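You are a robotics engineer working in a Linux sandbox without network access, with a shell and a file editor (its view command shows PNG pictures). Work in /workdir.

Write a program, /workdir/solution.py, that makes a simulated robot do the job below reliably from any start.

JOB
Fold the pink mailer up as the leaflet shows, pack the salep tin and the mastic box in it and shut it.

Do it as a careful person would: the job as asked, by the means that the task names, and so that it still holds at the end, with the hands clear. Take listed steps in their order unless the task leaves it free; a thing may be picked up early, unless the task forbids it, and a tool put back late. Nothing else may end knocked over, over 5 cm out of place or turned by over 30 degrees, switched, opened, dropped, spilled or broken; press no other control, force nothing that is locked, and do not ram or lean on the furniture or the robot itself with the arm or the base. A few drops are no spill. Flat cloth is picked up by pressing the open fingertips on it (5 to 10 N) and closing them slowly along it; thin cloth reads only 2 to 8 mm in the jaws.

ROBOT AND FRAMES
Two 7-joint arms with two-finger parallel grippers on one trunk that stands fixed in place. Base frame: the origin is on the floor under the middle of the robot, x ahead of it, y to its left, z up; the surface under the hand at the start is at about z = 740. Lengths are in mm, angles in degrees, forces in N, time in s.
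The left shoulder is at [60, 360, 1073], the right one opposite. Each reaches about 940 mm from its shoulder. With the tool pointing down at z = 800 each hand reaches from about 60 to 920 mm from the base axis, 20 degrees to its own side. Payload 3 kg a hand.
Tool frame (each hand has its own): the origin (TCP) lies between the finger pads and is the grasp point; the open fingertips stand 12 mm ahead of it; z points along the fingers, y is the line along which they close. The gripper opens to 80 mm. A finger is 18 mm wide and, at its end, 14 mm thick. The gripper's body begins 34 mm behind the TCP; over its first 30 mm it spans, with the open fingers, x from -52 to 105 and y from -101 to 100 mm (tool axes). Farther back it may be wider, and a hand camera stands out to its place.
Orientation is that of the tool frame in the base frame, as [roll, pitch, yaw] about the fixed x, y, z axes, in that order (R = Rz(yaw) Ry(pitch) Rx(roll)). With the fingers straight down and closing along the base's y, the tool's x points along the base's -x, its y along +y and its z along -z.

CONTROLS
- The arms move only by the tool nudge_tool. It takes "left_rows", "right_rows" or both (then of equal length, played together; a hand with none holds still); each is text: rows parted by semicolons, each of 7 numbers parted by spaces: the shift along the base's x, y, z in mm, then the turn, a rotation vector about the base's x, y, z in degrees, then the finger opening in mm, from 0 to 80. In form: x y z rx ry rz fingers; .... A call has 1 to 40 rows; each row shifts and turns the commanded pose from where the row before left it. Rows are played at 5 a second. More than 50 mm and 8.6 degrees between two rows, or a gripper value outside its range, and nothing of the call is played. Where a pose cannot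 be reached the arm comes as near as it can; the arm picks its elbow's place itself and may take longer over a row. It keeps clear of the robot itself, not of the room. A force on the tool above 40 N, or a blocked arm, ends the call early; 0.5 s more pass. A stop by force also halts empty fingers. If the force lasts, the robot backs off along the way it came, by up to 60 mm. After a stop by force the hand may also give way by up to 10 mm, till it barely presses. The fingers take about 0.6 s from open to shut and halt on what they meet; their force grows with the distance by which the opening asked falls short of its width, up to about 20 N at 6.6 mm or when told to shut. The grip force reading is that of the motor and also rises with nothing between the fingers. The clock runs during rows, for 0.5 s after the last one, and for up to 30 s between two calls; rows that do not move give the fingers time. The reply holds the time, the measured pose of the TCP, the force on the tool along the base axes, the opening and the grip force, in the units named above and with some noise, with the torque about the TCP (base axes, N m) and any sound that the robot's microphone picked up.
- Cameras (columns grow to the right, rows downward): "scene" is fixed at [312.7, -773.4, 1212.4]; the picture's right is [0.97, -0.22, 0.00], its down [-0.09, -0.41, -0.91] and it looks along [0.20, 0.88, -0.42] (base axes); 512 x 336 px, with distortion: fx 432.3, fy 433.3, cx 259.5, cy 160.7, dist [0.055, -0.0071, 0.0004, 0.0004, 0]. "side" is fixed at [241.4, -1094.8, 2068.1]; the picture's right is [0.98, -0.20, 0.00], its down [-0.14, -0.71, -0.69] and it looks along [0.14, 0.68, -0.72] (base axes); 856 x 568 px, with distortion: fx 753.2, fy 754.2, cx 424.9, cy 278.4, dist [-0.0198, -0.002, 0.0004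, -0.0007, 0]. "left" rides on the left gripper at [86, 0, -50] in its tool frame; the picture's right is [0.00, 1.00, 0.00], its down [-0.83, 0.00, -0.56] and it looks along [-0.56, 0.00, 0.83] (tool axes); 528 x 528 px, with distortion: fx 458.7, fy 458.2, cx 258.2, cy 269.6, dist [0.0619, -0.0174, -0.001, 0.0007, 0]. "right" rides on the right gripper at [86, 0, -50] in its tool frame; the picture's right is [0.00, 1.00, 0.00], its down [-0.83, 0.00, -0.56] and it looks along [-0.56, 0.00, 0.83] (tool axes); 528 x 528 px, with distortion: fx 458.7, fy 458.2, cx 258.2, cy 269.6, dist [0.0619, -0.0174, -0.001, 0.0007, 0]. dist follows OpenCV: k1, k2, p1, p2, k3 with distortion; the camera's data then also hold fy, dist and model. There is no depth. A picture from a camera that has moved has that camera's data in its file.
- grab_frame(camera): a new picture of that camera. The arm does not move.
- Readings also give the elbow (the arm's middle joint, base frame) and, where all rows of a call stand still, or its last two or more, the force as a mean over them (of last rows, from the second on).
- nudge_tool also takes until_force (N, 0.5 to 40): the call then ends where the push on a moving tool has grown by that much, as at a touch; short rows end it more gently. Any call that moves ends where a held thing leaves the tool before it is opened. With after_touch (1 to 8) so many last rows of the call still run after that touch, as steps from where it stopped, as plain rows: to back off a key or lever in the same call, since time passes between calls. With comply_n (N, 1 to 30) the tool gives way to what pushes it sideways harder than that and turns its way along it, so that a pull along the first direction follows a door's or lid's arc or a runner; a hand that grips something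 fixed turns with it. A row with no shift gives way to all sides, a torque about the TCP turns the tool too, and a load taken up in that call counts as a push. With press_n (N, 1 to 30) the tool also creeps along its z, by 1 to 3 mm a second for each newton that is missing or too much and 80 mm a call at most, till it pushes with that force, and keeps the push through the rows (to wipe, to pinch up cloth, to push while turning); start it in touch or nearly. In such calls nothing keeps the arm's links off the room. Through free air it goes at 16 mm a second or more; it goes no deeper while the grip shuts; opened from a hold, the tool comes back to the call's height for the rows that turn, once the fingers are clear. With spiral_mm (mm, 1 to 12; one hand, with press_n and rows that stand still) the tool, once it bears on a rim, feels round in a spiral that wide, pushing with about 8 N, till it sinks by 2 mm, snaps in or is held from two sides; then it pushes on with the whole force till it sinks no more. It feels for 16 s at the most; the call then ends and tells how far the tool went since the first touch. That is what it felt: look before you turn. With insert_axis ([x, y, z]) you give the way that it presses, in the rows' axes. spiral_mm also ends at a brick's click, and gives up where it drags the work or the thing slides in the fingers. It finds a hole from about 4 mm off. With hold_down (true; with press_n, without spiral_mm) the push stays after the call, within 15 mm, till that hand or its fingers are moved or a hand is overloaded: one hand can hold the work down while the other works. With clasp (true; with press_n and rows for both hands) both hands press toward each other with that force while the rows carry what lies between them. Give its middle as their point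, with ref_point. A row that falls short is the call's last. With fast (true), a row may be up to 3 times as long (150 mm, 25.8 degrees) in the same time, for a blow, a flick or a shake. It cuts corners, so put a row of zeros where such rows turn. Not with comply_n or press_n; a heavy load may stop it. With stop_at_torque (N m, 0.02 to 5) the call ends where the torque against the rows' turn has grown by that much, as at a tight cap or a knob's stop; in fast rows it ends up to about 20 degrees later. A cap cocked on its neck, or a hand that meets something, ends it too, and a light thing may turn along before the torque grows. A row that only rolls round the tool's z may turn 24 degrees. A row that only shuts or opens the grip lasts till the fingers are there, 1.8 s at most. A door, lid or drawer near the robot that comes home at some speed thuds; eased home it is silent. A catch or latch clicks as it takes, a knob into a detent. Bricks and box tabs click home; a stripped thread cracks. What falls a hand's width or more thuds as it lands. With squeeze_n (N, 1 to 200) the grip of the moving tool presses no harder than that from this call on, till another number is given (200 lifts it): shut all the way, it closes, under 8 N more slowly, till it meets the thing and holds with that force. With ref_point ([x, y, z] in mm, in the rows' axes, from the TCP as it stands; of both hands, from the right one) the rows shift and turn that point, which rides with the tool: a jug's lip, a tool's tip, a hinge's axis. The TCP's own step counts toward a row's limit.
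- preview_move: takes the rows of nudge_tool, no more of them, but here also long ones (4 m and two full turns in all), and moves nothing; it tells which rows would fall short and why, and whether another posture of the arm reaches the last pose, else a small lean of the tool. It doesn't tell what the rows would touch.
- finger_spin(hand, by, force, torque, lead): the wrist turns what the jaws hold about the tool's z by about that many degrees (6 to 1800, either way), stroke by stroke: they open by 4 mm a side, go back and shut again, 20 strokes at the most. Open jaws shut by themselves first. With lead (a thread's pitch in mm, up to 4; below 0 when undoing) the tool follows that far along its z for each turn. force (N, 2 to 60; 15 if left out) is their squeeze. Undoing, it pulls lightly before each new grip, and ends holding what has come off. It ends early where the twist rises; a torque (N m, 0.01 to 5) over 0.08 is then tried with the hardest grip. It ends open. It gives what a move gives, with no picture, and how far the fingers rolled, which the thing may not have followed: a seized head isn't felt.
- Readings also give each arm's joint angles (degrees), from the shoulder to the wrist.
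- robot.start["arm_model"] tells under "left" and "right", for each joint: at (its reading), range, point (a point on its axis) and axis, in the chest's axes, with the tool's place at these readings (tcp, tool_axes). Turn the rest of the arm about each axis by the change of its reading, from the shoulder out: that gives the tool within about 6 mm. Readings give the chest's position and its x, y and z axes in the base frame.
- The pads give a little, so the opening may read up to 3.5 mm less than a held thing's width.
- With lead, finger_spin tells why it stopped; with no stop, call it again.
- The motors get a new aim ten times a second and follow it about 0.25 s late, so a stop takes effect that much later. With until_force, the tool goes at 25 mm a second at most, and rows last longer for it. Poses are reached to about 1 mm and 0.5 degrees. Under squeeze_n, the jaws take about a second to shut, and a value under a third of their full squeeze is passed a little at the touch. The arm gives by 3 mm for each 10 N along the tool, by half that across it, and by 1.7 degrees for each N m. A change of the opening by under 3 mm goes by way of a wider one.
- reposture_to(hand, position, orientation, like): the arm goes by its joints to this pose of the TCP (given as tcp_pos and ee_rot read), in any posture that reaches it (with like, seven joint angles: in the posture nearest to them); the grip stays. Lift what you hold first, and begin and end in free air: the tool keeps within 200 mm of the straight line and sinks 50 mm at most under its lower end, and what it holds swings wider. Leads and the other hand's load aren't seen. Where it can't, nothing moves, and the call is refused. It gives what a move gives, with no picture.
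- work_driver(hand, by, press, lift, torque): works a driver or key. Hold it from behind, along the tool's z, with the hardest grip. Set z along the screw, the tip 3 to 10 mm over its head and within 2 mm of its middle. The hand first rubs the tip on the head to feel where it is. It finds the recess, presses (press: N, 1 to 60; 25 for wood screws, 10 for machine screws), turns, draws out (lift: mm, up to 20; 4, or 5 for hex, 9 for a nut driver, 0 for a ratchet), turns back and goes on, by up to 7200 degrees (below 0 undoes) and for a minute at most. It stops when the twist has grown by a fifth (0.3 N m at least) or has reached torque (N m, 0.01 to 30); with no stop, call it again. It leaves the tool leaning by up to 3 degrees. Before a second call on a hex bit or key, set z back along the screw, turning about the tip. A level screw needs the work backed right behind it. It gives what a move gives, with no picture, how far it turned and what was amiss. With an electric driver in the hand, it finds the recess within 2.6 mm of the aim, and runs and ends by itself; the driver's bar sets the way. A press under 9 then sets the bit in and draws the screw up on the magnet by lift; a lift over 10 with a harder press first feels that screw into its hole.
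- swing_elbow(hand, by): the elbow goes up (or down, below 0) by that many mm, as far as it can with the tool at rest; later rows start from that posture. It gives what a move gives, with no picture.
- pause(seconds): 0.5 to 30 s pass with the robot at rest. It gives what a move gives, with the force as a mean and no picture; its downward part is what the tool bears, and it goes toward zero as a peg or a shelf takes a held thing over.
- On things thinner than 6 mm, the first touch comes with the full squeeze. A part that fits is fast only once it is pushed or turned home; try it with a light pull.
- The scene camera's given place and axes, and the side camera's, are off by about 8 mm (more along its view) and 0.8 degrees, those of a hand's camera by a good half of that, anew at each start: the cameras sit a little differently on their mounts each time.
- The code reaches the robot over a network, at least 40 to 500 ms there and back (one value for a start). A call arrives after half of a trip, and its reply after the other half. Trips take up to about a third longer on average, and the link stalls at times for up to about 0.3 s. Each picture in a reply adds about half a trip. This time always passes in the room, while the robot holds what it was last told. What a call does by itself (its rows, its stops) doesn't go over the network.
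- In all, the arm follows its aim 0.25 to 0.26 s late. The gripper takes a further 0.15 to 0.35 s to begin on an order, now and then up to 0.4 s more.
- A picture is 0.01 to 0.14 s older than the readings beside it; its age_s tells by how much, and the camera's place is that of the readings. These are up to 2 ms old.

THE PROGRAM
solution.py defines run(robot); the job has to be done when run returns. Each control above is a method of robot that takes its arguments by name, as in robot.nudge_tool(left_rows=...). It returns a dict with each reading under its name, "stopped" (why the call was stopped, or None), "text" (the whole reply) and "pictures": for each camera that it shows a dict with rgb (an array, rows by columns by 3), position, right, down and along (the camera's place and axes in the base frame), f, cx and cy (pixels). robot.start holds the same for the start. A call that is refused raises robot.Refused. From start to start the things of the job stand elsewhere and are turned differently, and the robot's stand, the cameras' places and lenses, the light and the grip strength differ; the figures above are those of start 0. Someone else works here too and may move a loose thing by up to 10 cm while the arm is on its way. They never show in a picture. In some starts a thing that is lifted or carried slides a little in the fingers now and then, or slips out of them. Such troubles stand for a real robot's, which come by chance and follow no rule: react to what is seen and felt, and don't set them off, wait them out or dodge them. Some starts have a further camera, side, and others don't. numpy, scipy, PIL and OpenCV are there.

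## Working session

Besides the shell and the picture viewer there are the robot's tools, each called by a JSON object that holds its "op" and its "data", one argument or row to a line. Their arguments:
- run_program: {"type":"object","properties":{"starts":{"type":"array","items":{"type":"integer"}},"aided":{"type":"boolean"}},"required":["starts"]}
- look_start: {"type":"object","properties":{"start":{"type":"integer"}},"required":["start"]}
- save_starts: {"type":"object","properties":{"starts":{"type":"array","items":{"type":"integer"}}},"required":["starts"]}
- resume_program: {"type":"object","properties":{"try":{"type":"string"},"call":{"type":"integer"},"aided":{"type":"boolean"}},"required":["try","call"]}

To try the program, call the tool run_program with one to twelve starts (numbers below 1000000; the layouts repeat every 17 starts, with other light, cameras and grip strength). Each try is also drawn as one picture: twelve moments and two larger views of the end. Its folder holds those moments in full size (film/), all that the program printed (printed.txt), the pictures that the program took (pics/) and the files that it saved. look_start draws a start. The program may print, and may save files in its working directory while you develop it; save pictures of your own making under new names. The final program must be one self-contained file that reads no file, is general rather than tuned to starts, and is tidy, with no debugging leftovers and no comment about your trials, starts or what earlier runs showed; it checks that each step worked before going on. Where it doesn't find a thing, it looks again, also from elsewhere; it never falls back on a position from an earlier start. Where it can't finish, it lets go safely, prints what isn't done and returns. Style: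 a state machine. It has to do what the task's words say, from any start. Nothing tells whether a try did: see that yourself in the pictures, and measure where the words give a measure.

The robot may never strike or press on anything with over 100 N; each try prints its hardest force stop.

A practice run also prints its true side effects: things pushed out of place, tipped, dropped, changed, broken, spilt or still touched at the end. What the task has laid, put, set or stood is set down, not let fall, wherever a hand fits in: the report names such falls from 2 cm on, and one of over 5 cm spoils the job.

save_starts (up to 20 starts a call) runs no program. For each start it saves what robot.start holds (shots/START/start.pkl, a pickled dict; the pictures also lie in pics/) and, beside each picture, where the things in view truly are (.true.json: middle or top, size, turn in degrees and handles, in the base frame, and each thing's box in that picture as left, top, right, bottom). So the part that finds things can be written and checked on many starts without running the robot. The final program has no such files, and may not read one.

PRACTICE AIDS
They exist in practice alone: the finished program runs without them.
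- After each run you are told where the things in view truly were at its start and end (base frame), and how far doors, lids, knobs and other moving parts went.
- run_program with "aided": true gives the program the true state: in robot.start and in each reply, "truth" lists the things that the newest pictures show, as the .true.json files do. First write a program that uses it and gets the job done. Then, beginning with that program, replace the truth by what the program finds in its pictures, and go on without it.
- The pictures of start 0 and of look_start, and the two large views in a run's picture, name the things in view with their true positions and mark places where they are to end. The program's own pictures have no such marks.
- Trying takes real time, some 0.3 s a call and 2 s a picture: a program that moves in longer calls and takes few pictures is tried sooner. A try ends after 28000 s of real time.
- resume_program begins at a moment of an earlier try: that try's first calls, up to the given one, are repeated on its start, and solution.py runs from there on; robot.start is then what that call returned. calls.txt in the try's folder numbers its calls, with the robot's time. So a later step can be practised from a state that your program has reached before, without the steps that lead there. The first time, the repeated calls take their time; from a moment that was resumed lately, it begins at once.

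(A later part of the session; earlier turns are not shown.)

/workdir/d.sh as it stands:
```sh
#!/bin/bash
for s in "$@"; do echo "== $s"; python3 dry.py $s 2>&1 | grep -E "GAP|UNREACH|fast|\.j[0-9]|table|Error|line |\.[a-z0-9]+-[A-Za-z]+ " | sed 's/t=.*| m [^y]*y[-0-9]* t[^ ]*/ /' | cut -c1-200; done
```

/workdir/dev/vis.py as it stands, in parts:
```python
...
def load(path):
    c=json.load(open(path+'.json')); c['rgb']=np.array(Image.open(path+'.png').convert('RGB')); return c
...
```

View /workdir/runs/054_start0/film.png

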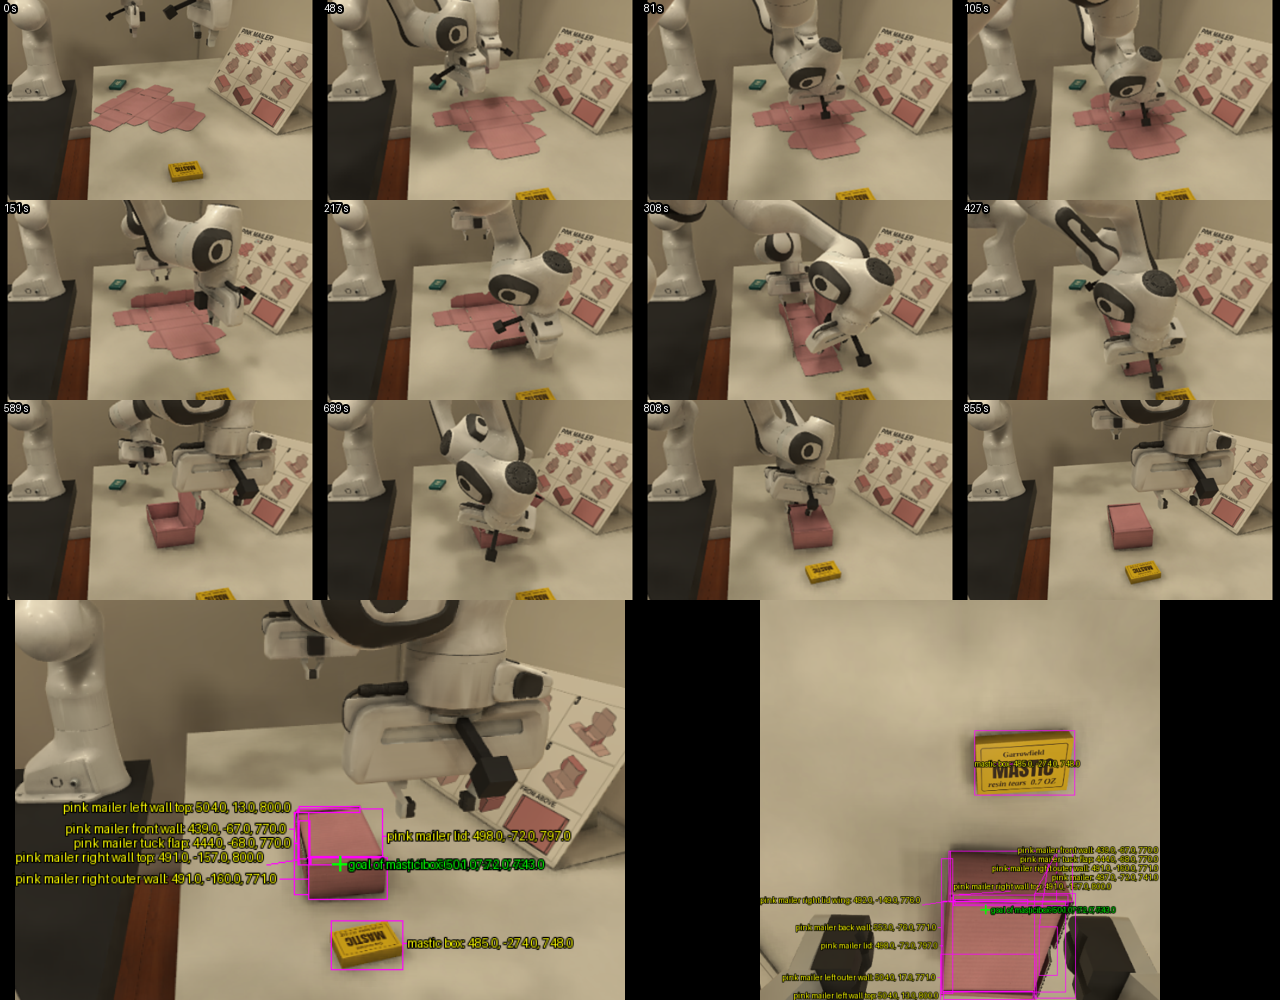

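```bash
cd /workdir; grep -c SHORT runs/05[34]*/log.txt; grep -h "heard" runs/05[34]*/log.txt | sed -E 's/.*(heard.*)/\1/' | sort | uniq -c; grep -h STOPPED runs/05[34]*/log.txt | cut -c1-260; cat dev/vis.py; python3 - <<'E'
import json,pickle
t=json.load(open('shots/15/pics/000_side.true.json'))
for x in t['things'][:5]: print(x)
s=pickle.load(open('shots/15/start.pkl','rb')); print(s.keys()); print({k:v for k,v in s['pictures']['left'].items() if k!='rgb'})
import glob
for n in range(17):
    s=pickle.load(open('shots/%d/start.pkl'%n,'rb')); t=json.load(open('shots/%d/pics/000_side.true.json'%n))['things'] if 'side' in s['pictures'] else json.load(open('shots/%d/pics/000_scene.true.json'%n))['things']
    print(n,list(s['pictures']),[(x['name'][:3],x['centre'],x.get('size'),x['yaw']) for x in t if x['name'] in ('salep tin','mastic box','pink mailer')], s['left_tcp_pos'],s['right_tcp_pos'])
E
```

```text
runs/053_start15/log.txt:0
runs/053_start4/log.txt:0
runs/053_start9/log.txt:0
runs/054_start0/log.txt:0
runs/054_start15/log.txt:0
runs/054_start4/log.txt:0
     10 heard: click, click
STOPPED stopped in row 1 (left hand): the force on the tool passed its limit at 40 N (the readings are from after the stop); the commanded pose is now the measured one
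STOPPED stopped in row 4 (left hand): the held thing left the tool; the commanded pose is now the measured one
STOPPED stopped in row 12 (right hand): the held thing left the tool; the commanded pose is now the measured one
STOPPED stopped in row 2 (left hand): the force on the tool passed its limit at 40 N (the readings are from after the stop); the commanded pose is now the measured one
STOPPED stopped in row 3 (left hand): the held thing left the tool; the commanded pose is now the measured one
STOPPED stopped in row 2 (right hand): the force on the tool passed its limit at 40 N (the readings are from after the stop); the commanded pose is now the measured one
import numpy as np, json, cv2
from PIL import Image
def load(path):
    c=json.load(open(path+'.json')); c['rgb']=np.array(Image.open(path+'.png').convert('RGB')); return c
def project(c,P):
    P=np.asarray(P,float)-np.array(c['position'])
    z=P@np.array(c['along']); x=P@np.array(c['right'])/z; y=P@np.array(c['down'])/z
    k1,k2,p1,p2,k3=c.get('dist',[0]*5); r2=x*x+y*y; d=1+k1*r2+k2*r2*r2+k3*r2**3
    xd=x*d+2*p1*x*y+p2*(r2+2*x*x); yd=y*d+p1*(r2+2*y*y)+2*p2*x*y
    return np.stack([c['f']*xd+c['cx'],c.get('fy',c['f'])*yd+c['cy']],-1)
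def rectify(c,o,yaw,xr,yr,s,z):
    xs=np.arange(xr[0],xr[1],1/s); ys=np.arange(yr[1],yr[0],-1/s)
    X,Y=np.meshgrid(xs,ys); a=np.radians(yaw)
    P=np.stack([o[0]+X*np.cos(a)-Y*np.sin(a),o[1]+X*np.sin(a)+Y*np.cos(a),np.full_like(X,z)],-1)
    uv=project(c,P).astype(np.float32)
    return cv2.remap(c['rgb'],uv[...,0],uv[...,1],cv2.INTER_CUBIC)
{'name': 'pink mailer', 'centre': [599.0, 77.0, 741.0], 'size': [176.0, 113.0, 3.0], 'yaw': 180.0, 'tilt': 0, 'foot_top_z': [740.0, 743.0], 'box': [373, 281, 458, 317]}
{'name': 'salep tin', 'centre': [537.0, 322.0, 748.0], 'size': [95.0, 56.0, 17.0], 'yaw': 17.0, 'tilt': 0, 'foot_top_z': [740.0, 757.0], 'box': [350, 235, 393, 258]}
{'name': 'pink mailer inside', 'top': [599.0, 73.0, 743.0], 'size': [132.0, 86.0], 'yaw': 180.0}
{'name': 'mastic box', 'centre': [590.0, -238.0, 748.0], 'size': [80.0, 50.0, 17.0], 'yaw': 162.0, 'tilt': 0, 'foot_top_z': [740.0, 757.0], 'box': [421, 372, 464, 398]}
{'name': 'pink mailer tuck flap', 'centre': [598.0, -173.0, 741.0], 'handles': [[598.0, -190.0, 741.0]], 'moves': 'turns', 'axis': [-1.0, 0.0, 0.0], 'pivot': [598.0, -147.0, 741.0], 'now': -0.0, 'shut_open': [90.0, 0.0], 'box': [402, 353, 474, 379]}
dict_keys(['stopped', 'text', 'clock', 'left_tcp_pos', 'left_ee_rot', 'left_force', 'left_wrist_torque', 'left_opening', 'left_grip_force', 'left_joint angles', 'left_elbow', 'right_tcp_pos', 'right_ee_rot', 'right_force', 'right_wrist_torque', 'right_opening', 'right_grip_force', 'right_joint angles', 'right_elbow', 'chest position', 'chest axes', 'pictures', 'arm_model'])
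{'position': array([ 387.7,  322.4, 1065.9]), 'right': array([-1.e-04,  1.e+00,  1.e-04]), 'down': array([8.266e-01, 1.000e-04, 5.627e-01]), 'along': array([ 5.627e-01,  1.000e-04, -8.266e-01]), 'f': 458.7, 'cx': 258.2, 'cy': 269.6, 'fy': 458.2, 'dist': array([ 0.0619, -0.0174, -0.001 ,  0.0007,  0.    ]), 'model': 'radial', 'age_s': 0.02}
0 ['scene', 'right', 'left', 'side'] [('pin', [422.0, 156.0, 741.0], [176.0, 113.0, 3.0], -135.0), ('sal', [363.0, 364.0, 748.0], [95.0, 56.0, 17.0], -112.0), ('mas', [492.0, -273.0, 748.0], [80.0, 50.0, 17.0], 178.0)] [444.2, 348.3, 990.2] [575.2, -133.2, 1059.8]
1 ['scene', 'right', 'left', 'side'] [('pin', [657.0, -51.0, 741.0], [176.0, 113.0, 3.0], -161.0), ('sal', [603.0, 325.0, 748.0], [95.0, 56.0, 17.0], -173.0), ('mas', [484.0, -397.0, 748.0], [80.0, 50.0, 17.0], 33.0)] [633.0, 236.3, 996.9] [630.6, -266.5, 990.9]
2 ['scene', 'right', 'left', 'side'] [('pin', [635.0, 32.0, 741.0], [176.0, 113.0, 3.0], 173.0), ('sal', [743.0, 387.0, 748.0], [95.0, 56.0, 17.0], 138.0), ('mas', [591.0, -413.0, 748.0], [80.0, 50.0, 17.0], -172.0)] [597.6, 278.1, 1052.3] [618.4, -241.0, 974.7]
3 ['scene', 'right', 'left', 'side'] [('pin', [558.0, -9.0, 741.0], [176.0, 113.0, 3.0], -119.0), ('sal', [528.0, 354.0, 748.0], [95.0, 56.0, 17.0], 127.0), ('mas', [531.0, -325.0, 748.0], [80.0, 50.0, 17.0], -71.0)] [535.7, 209.2, 1045.1] [551.5, -294.3, 1075.2]
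4 ['scene', 'right', 'left', 'side'] [('pin', [564.0, 6.0, 741.0], [176.0, 113.0, 3.0], -46.0), ('sal', [504.0, 283.0, 748.0], [95.0, 56.0, 17.0], -65.0), ('mas', [443.0, -236.0, 748.0], [80.0, 50.0, 17.0], 41.0)] [557.2, 252.1, 1024.6] [531.7, -198.6, 982.0]
5 ['scene', 'right', 'left', 'side'] [('pin', [547.0, -9.0, 741.0], [176.0, 113.0, 3.0], -127.0), ('sal', [637.0, 335.0, 748.0], [95.0, 56.0, 17.0], 74.0), ('mas', [562.0, -356.0, 748.0], [80.0, 50.0, 17.0], 74.0)] [492.6, 179.8, 1038.5] [574.3, -290.8, 1068.1]
6 ['scene', 'right', 'left', 'side'] [('pin', [534.0, -22.0, 741.0], [176.0, 113.0, 3.0], 150.0), ('sal', [535.0, 218.0, 748.0], [95.0, 56.0, 17.0], 93.0), ('mas', [455.0, -439.0, 748.0], [80.0, 50.0, 17.0], 58.0)] [520.9, 154.3, 1028.5] [471.6, -254.7, 1077.8]
7 ['scene', 'right', 'left', 'side'] [('pin', [586.0, 116.0, 741.0], [176.0, 113.0, 3.0], -126.0), ('sal', [474.0, 420.0, 748.0], [95.0, 56.0, 17.0], 127.0), ('mas', [498.0, -180.0, 748.0], [80.0, 50.0, 17.0], 18.0)] [416.6, 323.1, 982.0] [479.3, -75.3, 989.6]
8 ['scene', 'right', 'left', 'side'] [('pin', [636.0, -12.0, 741.0], [176.0, 113.0, 3.0], 10.0), ('sal', [531.0, 414.0, 748.0], [95.0, 56.0, 17.0], -121.0), ('mas', [541.0, -232.0, 748.0], [80.0, 50.0, 17.0], -79.0)] [513.2, 278.4, 1008.6] [549.3, -229.4, 1022.3]
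9 ['scene', 'right', 'left', 'side'] [('pin', [505.0, -98.0, 741.0], [176.0, 113.0, 3.0], -55.0), ('sal', [405.0, 304.0, 748.0], [95.0, 56.0, 17.0], -161.0), ('mas', [366.0, -429.0, 748.0], [80.0, 50.0, 17.0], 97.0)] [647.0, 115.3, 1039.6] [571.9, -305.4, 1071.2]
10 ['scene', 'right', 'left', 'side'] [('pin', [575.0, 128.0, 741.0], [176.0, 113.0, 3.0], -163.0), ('sal', [505.0, 453.0, 748.0], [95.0, 56.0, 17.0], -89.0), ('mas', [412.0, -145.0, 748.0], [80.0, 50.0, 17.0], 135.0)] [501.2, 333.2, 1033.2] [408.8, -39.9, 1045.9]
11 ['scene', 'right', 'left', 'side'] [('pin', [477.0, 75.0, 741.0], [176.0, 113.0, 3.0], -31.0), ('sal', [445.0, 422.0, 748.0], [95.0, 56.0, 17.0], -39.0), ('mas', [396.0, -109.0, 748.0], [80.0, 50.0, 17.0], -28.0)] [436.9, 316.8, 1033.9] [558.3, -135.8, 986.4]
12 ['scene', 'right', 'left', 'side'] [('pin', [462.0, -149.0, 741.0], [176.0, 113.0, 3.0], -94.0), ('sal', [428.0, 313.0, 748.0], [95.0, 56.0, 17.0], -166.0), ('mas', [364.0, -468.0, 748.0], [80.0, 50.0, 17.0], -57.0)] [671.9, 125.7, 1030.3] [423.3, -297.7, 974.4]
13 ['scene', 'right', 'left', 'side'] [('pin', [570.0, 213.0, 741.0], [176.0, 113.0, 3.0], -97.0), ('sal', [495.0, 503.0, 748.0], [95.0, 56.0, 17.0], -112.0), ('mas', [473.0, -193.0, 748.0], [80.0, 50.0, 17.0], -170.0)] [437.4, 352.6, 1022.0] [479.6, -73.0, 995.4]
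14 ['scene', 'right', 'left', 'side'] [('pin', [600.0, -2.0, 741.0], [176.0, 113.0, 3.0], 30.0), ('sal', [677.0, 289.0, 748.0], [95.0, 56.0, 17.0], 65.0), ('mas', [685.0, -333.0, 748.0], [80.0, 50.0, 17.0], 76.0)] [525.0, 258.8, 1022.1] [587.4, -199.8, 1064.5]
15 ['scene', 'right', 'left', 'side'] [('pin', [599.0, 77.0, 741.0], [176.0, 113.0, 3.0], 180.0), ('sal', [537.0, 322.0, 748.0], [95.0, 56.0, 17.0], 17.0), ('mas', [590.0, -238.0, 748.0], [80.0, 50.0, 17.0], 162.0)] [473.9, 322.2, 1015.6] [560.9, -142.1, 1023.8]
16 ['scene', 'right', 'left', 'side'] [('pin', [585.0, 81.0, 741.0], [176.0, 113.0, 3.0], -91.0), ('sal', [654.0, 350.0, 748.0], [95.0, 56.0, 17.0], 132.0), ('mas', [658.0, -283.0, 748.0], [80.0, 50.0, 17.0], -135.0)] [572.9, 366.4, 1059.1] [497.0, -183.2, 1065.1]
```

```bash
cd /workdir; python3 - <<'E'
from PIL import Image
import glob
fs=sorted(glob.glob('runs/053_start15/pics/*'+'.png')); print(fs)
a=[Image.open(f).convert('RGB') for f in fs if 'left' in f or 'right' in f][2:]
b=[Image.open(f).convert('RGB') for f in sorted(glob.glob('runs/054_start0/pics/*right.png'))][1:]
W=Image.new('RGB',(528*3,528))
for i,m in enumerate((a+b)[:3]): W.paste(m,(528*i,0))
W.save('pics/m.png')
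E
```

```text
['runs/053_start15/pics/000_left.png', 'runs/053_start15/pics/000_right.png', 'runs/053_start15/pics/000_scene.png', 'runs/053_start15/pics/000_side.png', 'runs/053_start15/pics/220_scene.png', 'runs/053_start15/pics/221_left.png', 'runs/053_start15/pics/319_scene.png', 'runs/053_start15/pics/320_right.png']
```

View /workdir/pics/m.png

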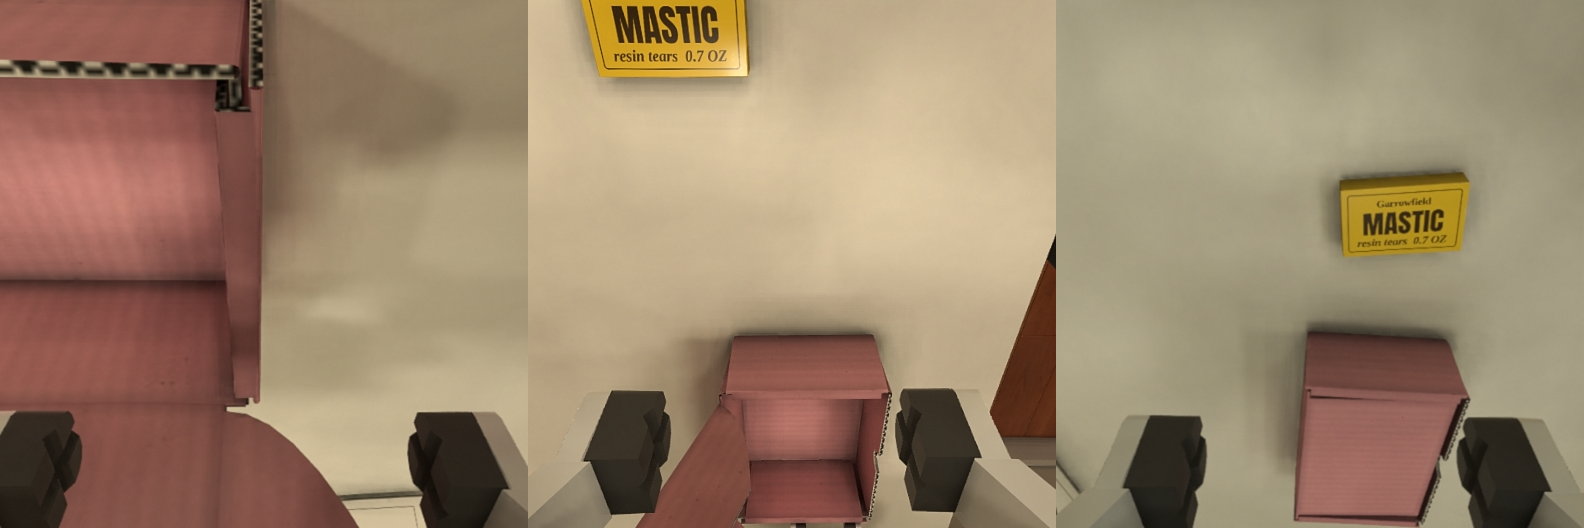

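```bash
cd /workdir && ls && ls dev && cat b.sh dd.sh l.sh && cat dev/core.py dev/dbg.py
```

```text
__pycache__
b.sh
d.sh
dd.sh
dev
dry.py
gaps.py
l.sh
m.py
pics
runs
shots
solution.py
start0
t1.py
t10.py
t2.py
t3.py
t4.py
t5.py
t6.py
t7.py
t8.py
t9.py
core.py
dbg.py
e1.py
e2.py
e3.py
e4.py
e5.py
e6.py
e7.py
e8.py
e8b.py
e9.py
j1.py
j2.py
j3.py
j4.py
job.py
k.py
lib.py
model.py
s1.py
s2.py
s3.py
search.py
vis.py
x1.py
x2.py
x3.py
x4.py
x5.py
x6.py
#!/bin/bash
cd /workdir; cat dev/core.py dev/dbg.py "$@" > solution.py; python3 -m py_compile solution.py
#!/bin/bash
# dd.sh STARTS: compact dry run
export OMP_NUM_THREADS=1 OPENBLAS_NUM_THREADS=1
printf "%s\n" "$@" | xargs -P2 -I{} sh -c './d.sh {} > /tmp/d{}.txt'
for s in "$@"; do cat /tmp/d$s.txt | grep -v -E " [lr].cam-table 1[0-9]@[0-9]*$" | sed -E 's/:[0-9]+ +/ /; s/@[0-9]+//g' | awk '{k=$0; sub(/^#[0-9]+ /,"",k); if(k!=p) printf "%s | ", $0; p=k} END{print ""}' | cut -c1-${W:-420}; done
#!/bin/bash
# l.sh RUN_START from to
awk -v a=${2:-0} -v b=${3:-9999} '/^#/{n=substr($1,2)+0} n>=a && n<=b' runs/$1*/log.txt | sed -E 's/stopped in row ([0-9]+) \((.)[a-z ]*\): the force on the tool passed.*/STOP row \1 \2/; s/stopped in row ([0-9]+) \((.)[a-z ]*\): the force on the tool changed.*/touch \1/; s/ +/ /g; s/#([0-9]+) ([a-z_]+):[0-9]+ t=[0-9]+/\1 \2/; s/\| \|/|/; s/ 74[12] y/ y/; s/ t0 / /; s/\.[0-9] ?\|/ |/' | cut -c1-${W:-190}
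import re
import time
from dataclasses import dataclass, replace

import cv2
import numpy as np
from scipy.spatial.transform import Rotation

TABLE = 740.0
LEFT, RIGHT = -1, 1
NAME = {LEFT: 'left', RIGHT: 'right'}
UPRIGHT = Rotation.from_euler('x', 180, degrees=True)
DOWN = [0, 0, -1]


def vec(*v):
    return np.array(v, float)


def sin(a):
    return np.sin(np.radians(a))


def cos(a):
    return np.cos(np.radians(a))


def wrap(a, middle=0.0):
    return (a - middle + 180) % 360 - 180 + middle


def attitude(az, lean, tilt):
    """The camera's side faces az; the fingers point towards it by lean and to its left by tilt."""
    return Rotation.from_euler('ZYX', [az, -lean, tilt], degrees=True) * UPRIGHT


@dataclass(frozen=True)
class Pose:
    p: np.ndarray
    az: float
    lean: float = 0.0
    tilt: float = 0.0
    grip: float = None

    @property
    def R(self):
        return attitude(self.az, self.lean, self.tilt)

    def moved(self, d):
        return replace(self, p=self.p + d)

    def up(self, dz):
        return self.moved(vec(0, 0, dz))

    def opened(self, grip):
        return replace(self, grip=grip)

    def flipped(self):
        """The same places for the fingers, with the camera on the other side."""
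        return replace(self, az=self.az + 180, lean=-self.lean, tilt=-self.tilt)


@dataclass(frozen=True)
class Frame:
    """A place on the table. In the mailer's, x runs along the long side and y towards the lid."""
    x: float
    y: float
    yaw: float

    def along(self, x, y, z=0.0):
        return vec(x * cos(self.yaw) - y * sin(self.yaw), x * sin(self.yaw) + y * cos(self.yaw), z)

    def point(self, x, y, z=0.0):
        return vec(self.x, self.y, TABLE) + self.along(x, y, z)

    def local(self, p):
        return Frame(0, 0, -self.yaw).along(*(p - vec(self.x, self.y, TABLE)))

    def pose(self, side, at, az, lean=0.0, tilt=0.0, grip=None, ref=(0, 0, 0), flip=False):
        """The pose that brings the tool's point ref to at; written for the right, mirrored for the left."""
        pose = Pose(self.point(side * at[0], at[1], at[2]), self.yaw + (az if side == RIGHT else 180 - az),
                    lean, side * tilt, grip)
        pose = pose.moved(-pose.R.apply(vec(ref[0], side * ref[1], ref[2])))
        return pose.flipped() if flip else pose


class Hands:
    """Turns ways through poses into rows and keeps track of the commanded poses."""

    def __init__(self, robot):
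        self.robot = robot
        self.reply = robot.start
        self.aim = {}
        for side in NAME:
            self.aim[side] = self.measured(side).opened(float(np.clip(round(self.opening(side)), 0, 80)))

    def read(self, side, what):
        return np.array(self.reply[f'{NAME[side]}_{what}'], float)

    def opening(self, side):
        return float(self.read(side, 'opening'))

    def measured(self, side):
        turn = Rotation.from_euler('xyz', self.read(side, 'ee_rot'), degrees=True) * UPRIGHT.inv()
        az, pitch, tilt = turn.as_euler('ZYX', degrees=True)
        return Pose(self.read(side, 'tcp_pos'), wrap(az, -120 * side), -pitch, tilt)

    def rows(self, side, way, step, turn):
        """The rows that lead through the poses of way, each with the number of the pose it heads for."""
        here, rows, heading = self.aim[side], [], []
        for k, goal in enumerate(way):
            goal = replace(goal, az=wrap(goal.az, -120 * side), grip=here.grip if goal.grip is None else goal.grip)
            shift = goal.p - here.p
            angles = vec(here.az, here.lean, here.tilt)
            swing = vec(goal.az, goal.lean, goal.tilt) - angles
            n = int(max(1, np.ceil(np.linalg.norm(shift) / step - 1e-6), np.ceil(np.abs(swing).sum() / turn - 1e-6)))
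            for i in range(n):
                before, after = attitude(*angles + swing * i / n), attitude(*angles + swing * (i + 1) / n)
                rows.append([*shift / n, *(after * before.inv()).as_rotvec(degrees=True), goal.grip])
                heading.append(k)
            here = goal
        return rows, heading, here

    def move(self, ways, step=45.0, turn=8.0, wait=0, **options):
        """Plays a way (a list of poses) for each hand named. Gives what is left of the ways after a stop."""
        plans = {side: self.rows(side, way, step, turn) for side, way in ways.items()}
        n = max(len(rows) for rows, _, _ in plans.values()) + wait
        for rows, heading, end in plans.values():
            heading += heading[-1:] * (n - len(rows))
            rows += [[0] * 6 + [end.grip]] * (n - len(rows))
        for i in range(0, n, 40):
            text = {f'{NAME[side]}_rows': ';'.join(' '.join(f'{v:.3f}' for v in row) for row in rows[i:i + 40])
                    for side, (rows, _, _) in plans.items()}
            self.reply = self.robot.nudge_tool(**text, **options)
            if self.reply['stopped']:
                row = re.search(r'stopped in row (\d+)', self.reply['text'])
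                row = min(i + (int(row[1]) - 1 if row else 0), n - 1)
                for side, (rows, _, _) in plans.items():
                    self.aim[side] = self.aim[side].opened(rows[row][6])
                self.sync()
                return {side: ways[side][heading[row]:] for side, (_, heading, _) in plans.items()}
        for side, (_, _, end) in plans.items():
            if 'press_n' in options:
                end = end.up(self.measured(side).p[2] - end.p[2])
            self.aim[side] = end
        return {}

    def sync(self):
        for side in NAME:
            self.aim[side] = self.measured(side).opened(self.aim[side].grip)

    def press(self, sides, force, axis=DOWN, rows=5, **options):
        return self.move({side: [self.aim[side]] for side in sides}, wait=rows - 1, press_n=force,
                         insert_axis=list(map(float, axis)), **options)


# ---- development only
import inspect
fm = lambda v: '['+' '.join('%.1f' % x for x in v)+']'
SHORT = {'front wall':'F','back wall':'B','lid':'LID','tuck flap':'T','left front ear':'lfe','right front ear':'rfe','left back ear':'lbe','right back ear':'rbe',
 'left outer wall':'lo','left wall top':'lt','left inner wall':'li','right outer wall':'ro','right wall top':'rt','right inner wall':'ri','left lid wing':'lw','right lid wing':'rw'}
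class Spy:
    def __init__(s, robot):
        s.robot = robot; s.start = robot.start; s.Refused = robot.Refused; s.n = 0; s.tr = {}; s.take(robot.start); s.tag = ''; s.fake = type(robot).__name__ == 'Fake'
    def log(s, *a):
        if type(s.robot).__name__ == 'Fake': print(*a)
        else:
            with open('log.txt', 'a') as f: print(*a, file=f)
    def take(s, r):
        s.fresh = set()
        for t in r.get('truth', []): s.tr[t['name']] = t; s.fresh.add(t['name'])
    def frame(s):
        m = s.tr['pink mailer']; yaw = m['yaw']
        ax = [t['axis'] for n, t in s.tr.items() if not s.fake and n in s.fresh and n.endswith(('front wall', 'back wall', 'outer wall'))]
        if ax: yaw += np.mean([0]+[(np.degrees(np.arctan2(a[1], a[0]))-yaw+45) % 90-45 for a in ax])
        return Frame(m['centre'][0], m['centre'][1], yaw)
    def expect(s, G=None, **angles):
        if type(s.robot).__name__ == "Fake": s.robot.expect(G, angles); s.take(s.robot.reply())
    def angle(s, k):
        return [s.tr.get('pink mailer '+n, {'now': 72})['now'] for n, v in SHORT.items() if v == k][0]
    def ang(s):
        m = s.tr.get('pink mailer')
        if not m: return ''
        return ' '.join('%s=%.0f' % (v, s.tr['pink mailer '+k]['now']) for k, v in SHORT.items() if 'pink mailer '+k in s.fresh and abs(s.tr['pink mailer '+k]['now']) >= 1) + \
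          ' | m %d %d %d y%d t%s' % (*m.get('centre'), m.get('yaw'), m.get('tilt'))
    def __getattr__(s, name):
        def call(**kw):
            r = getattr(s.robot, name)(**kw); s.n += 1; s.take(r); out = []
            fr = [f for f in inspect.stack(0)[1:] if f.function not in ('move', 'go', 'press', 'call', 'both', '<lambda>')][0]
            F = s.frame() if 'pink mailer' in s.tr else Frame(0, 0, 0)
            for h in ('left', 'right'):
                if h+'_rows' in kw or kw.get('hand') == h:
                    out.append('%s%s f%s g%.1f' % (h[0].upper(), fm(F.local(np.array(r[h+'_tcp_pos']))), fm(Frame(0,0,-F.yaw).along(*r[h+'_force'])), r[h+'_opening']))
            snd = [l[:170] for l in r['text'].split('\n') if not l.startswith(('left_', 'right_', 'chest', 'clock', 'stops so far')) and "joints allow" not in l] if name != 'grab_frame' else [kw['camera']]
            s.log('#%d %s:%d%s t=%.0f %s | %s %s' % (s.n, fr.function, fr.lineno, s.tag, r.get('clock', 0), ' '.join(out), s.ang(), ' / '.join(snd))); s.tag = ''
            if 'left_joint angles' in r and type(s.robot).__name__ != 'Fake':
                with open('q.txt', 'a') as f: print(s.n, *[v for h in ('left', 'right') for v in (*r[h+'_joint angles'], r[h+'_opening'])], file=f)
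            return r
        return call
```

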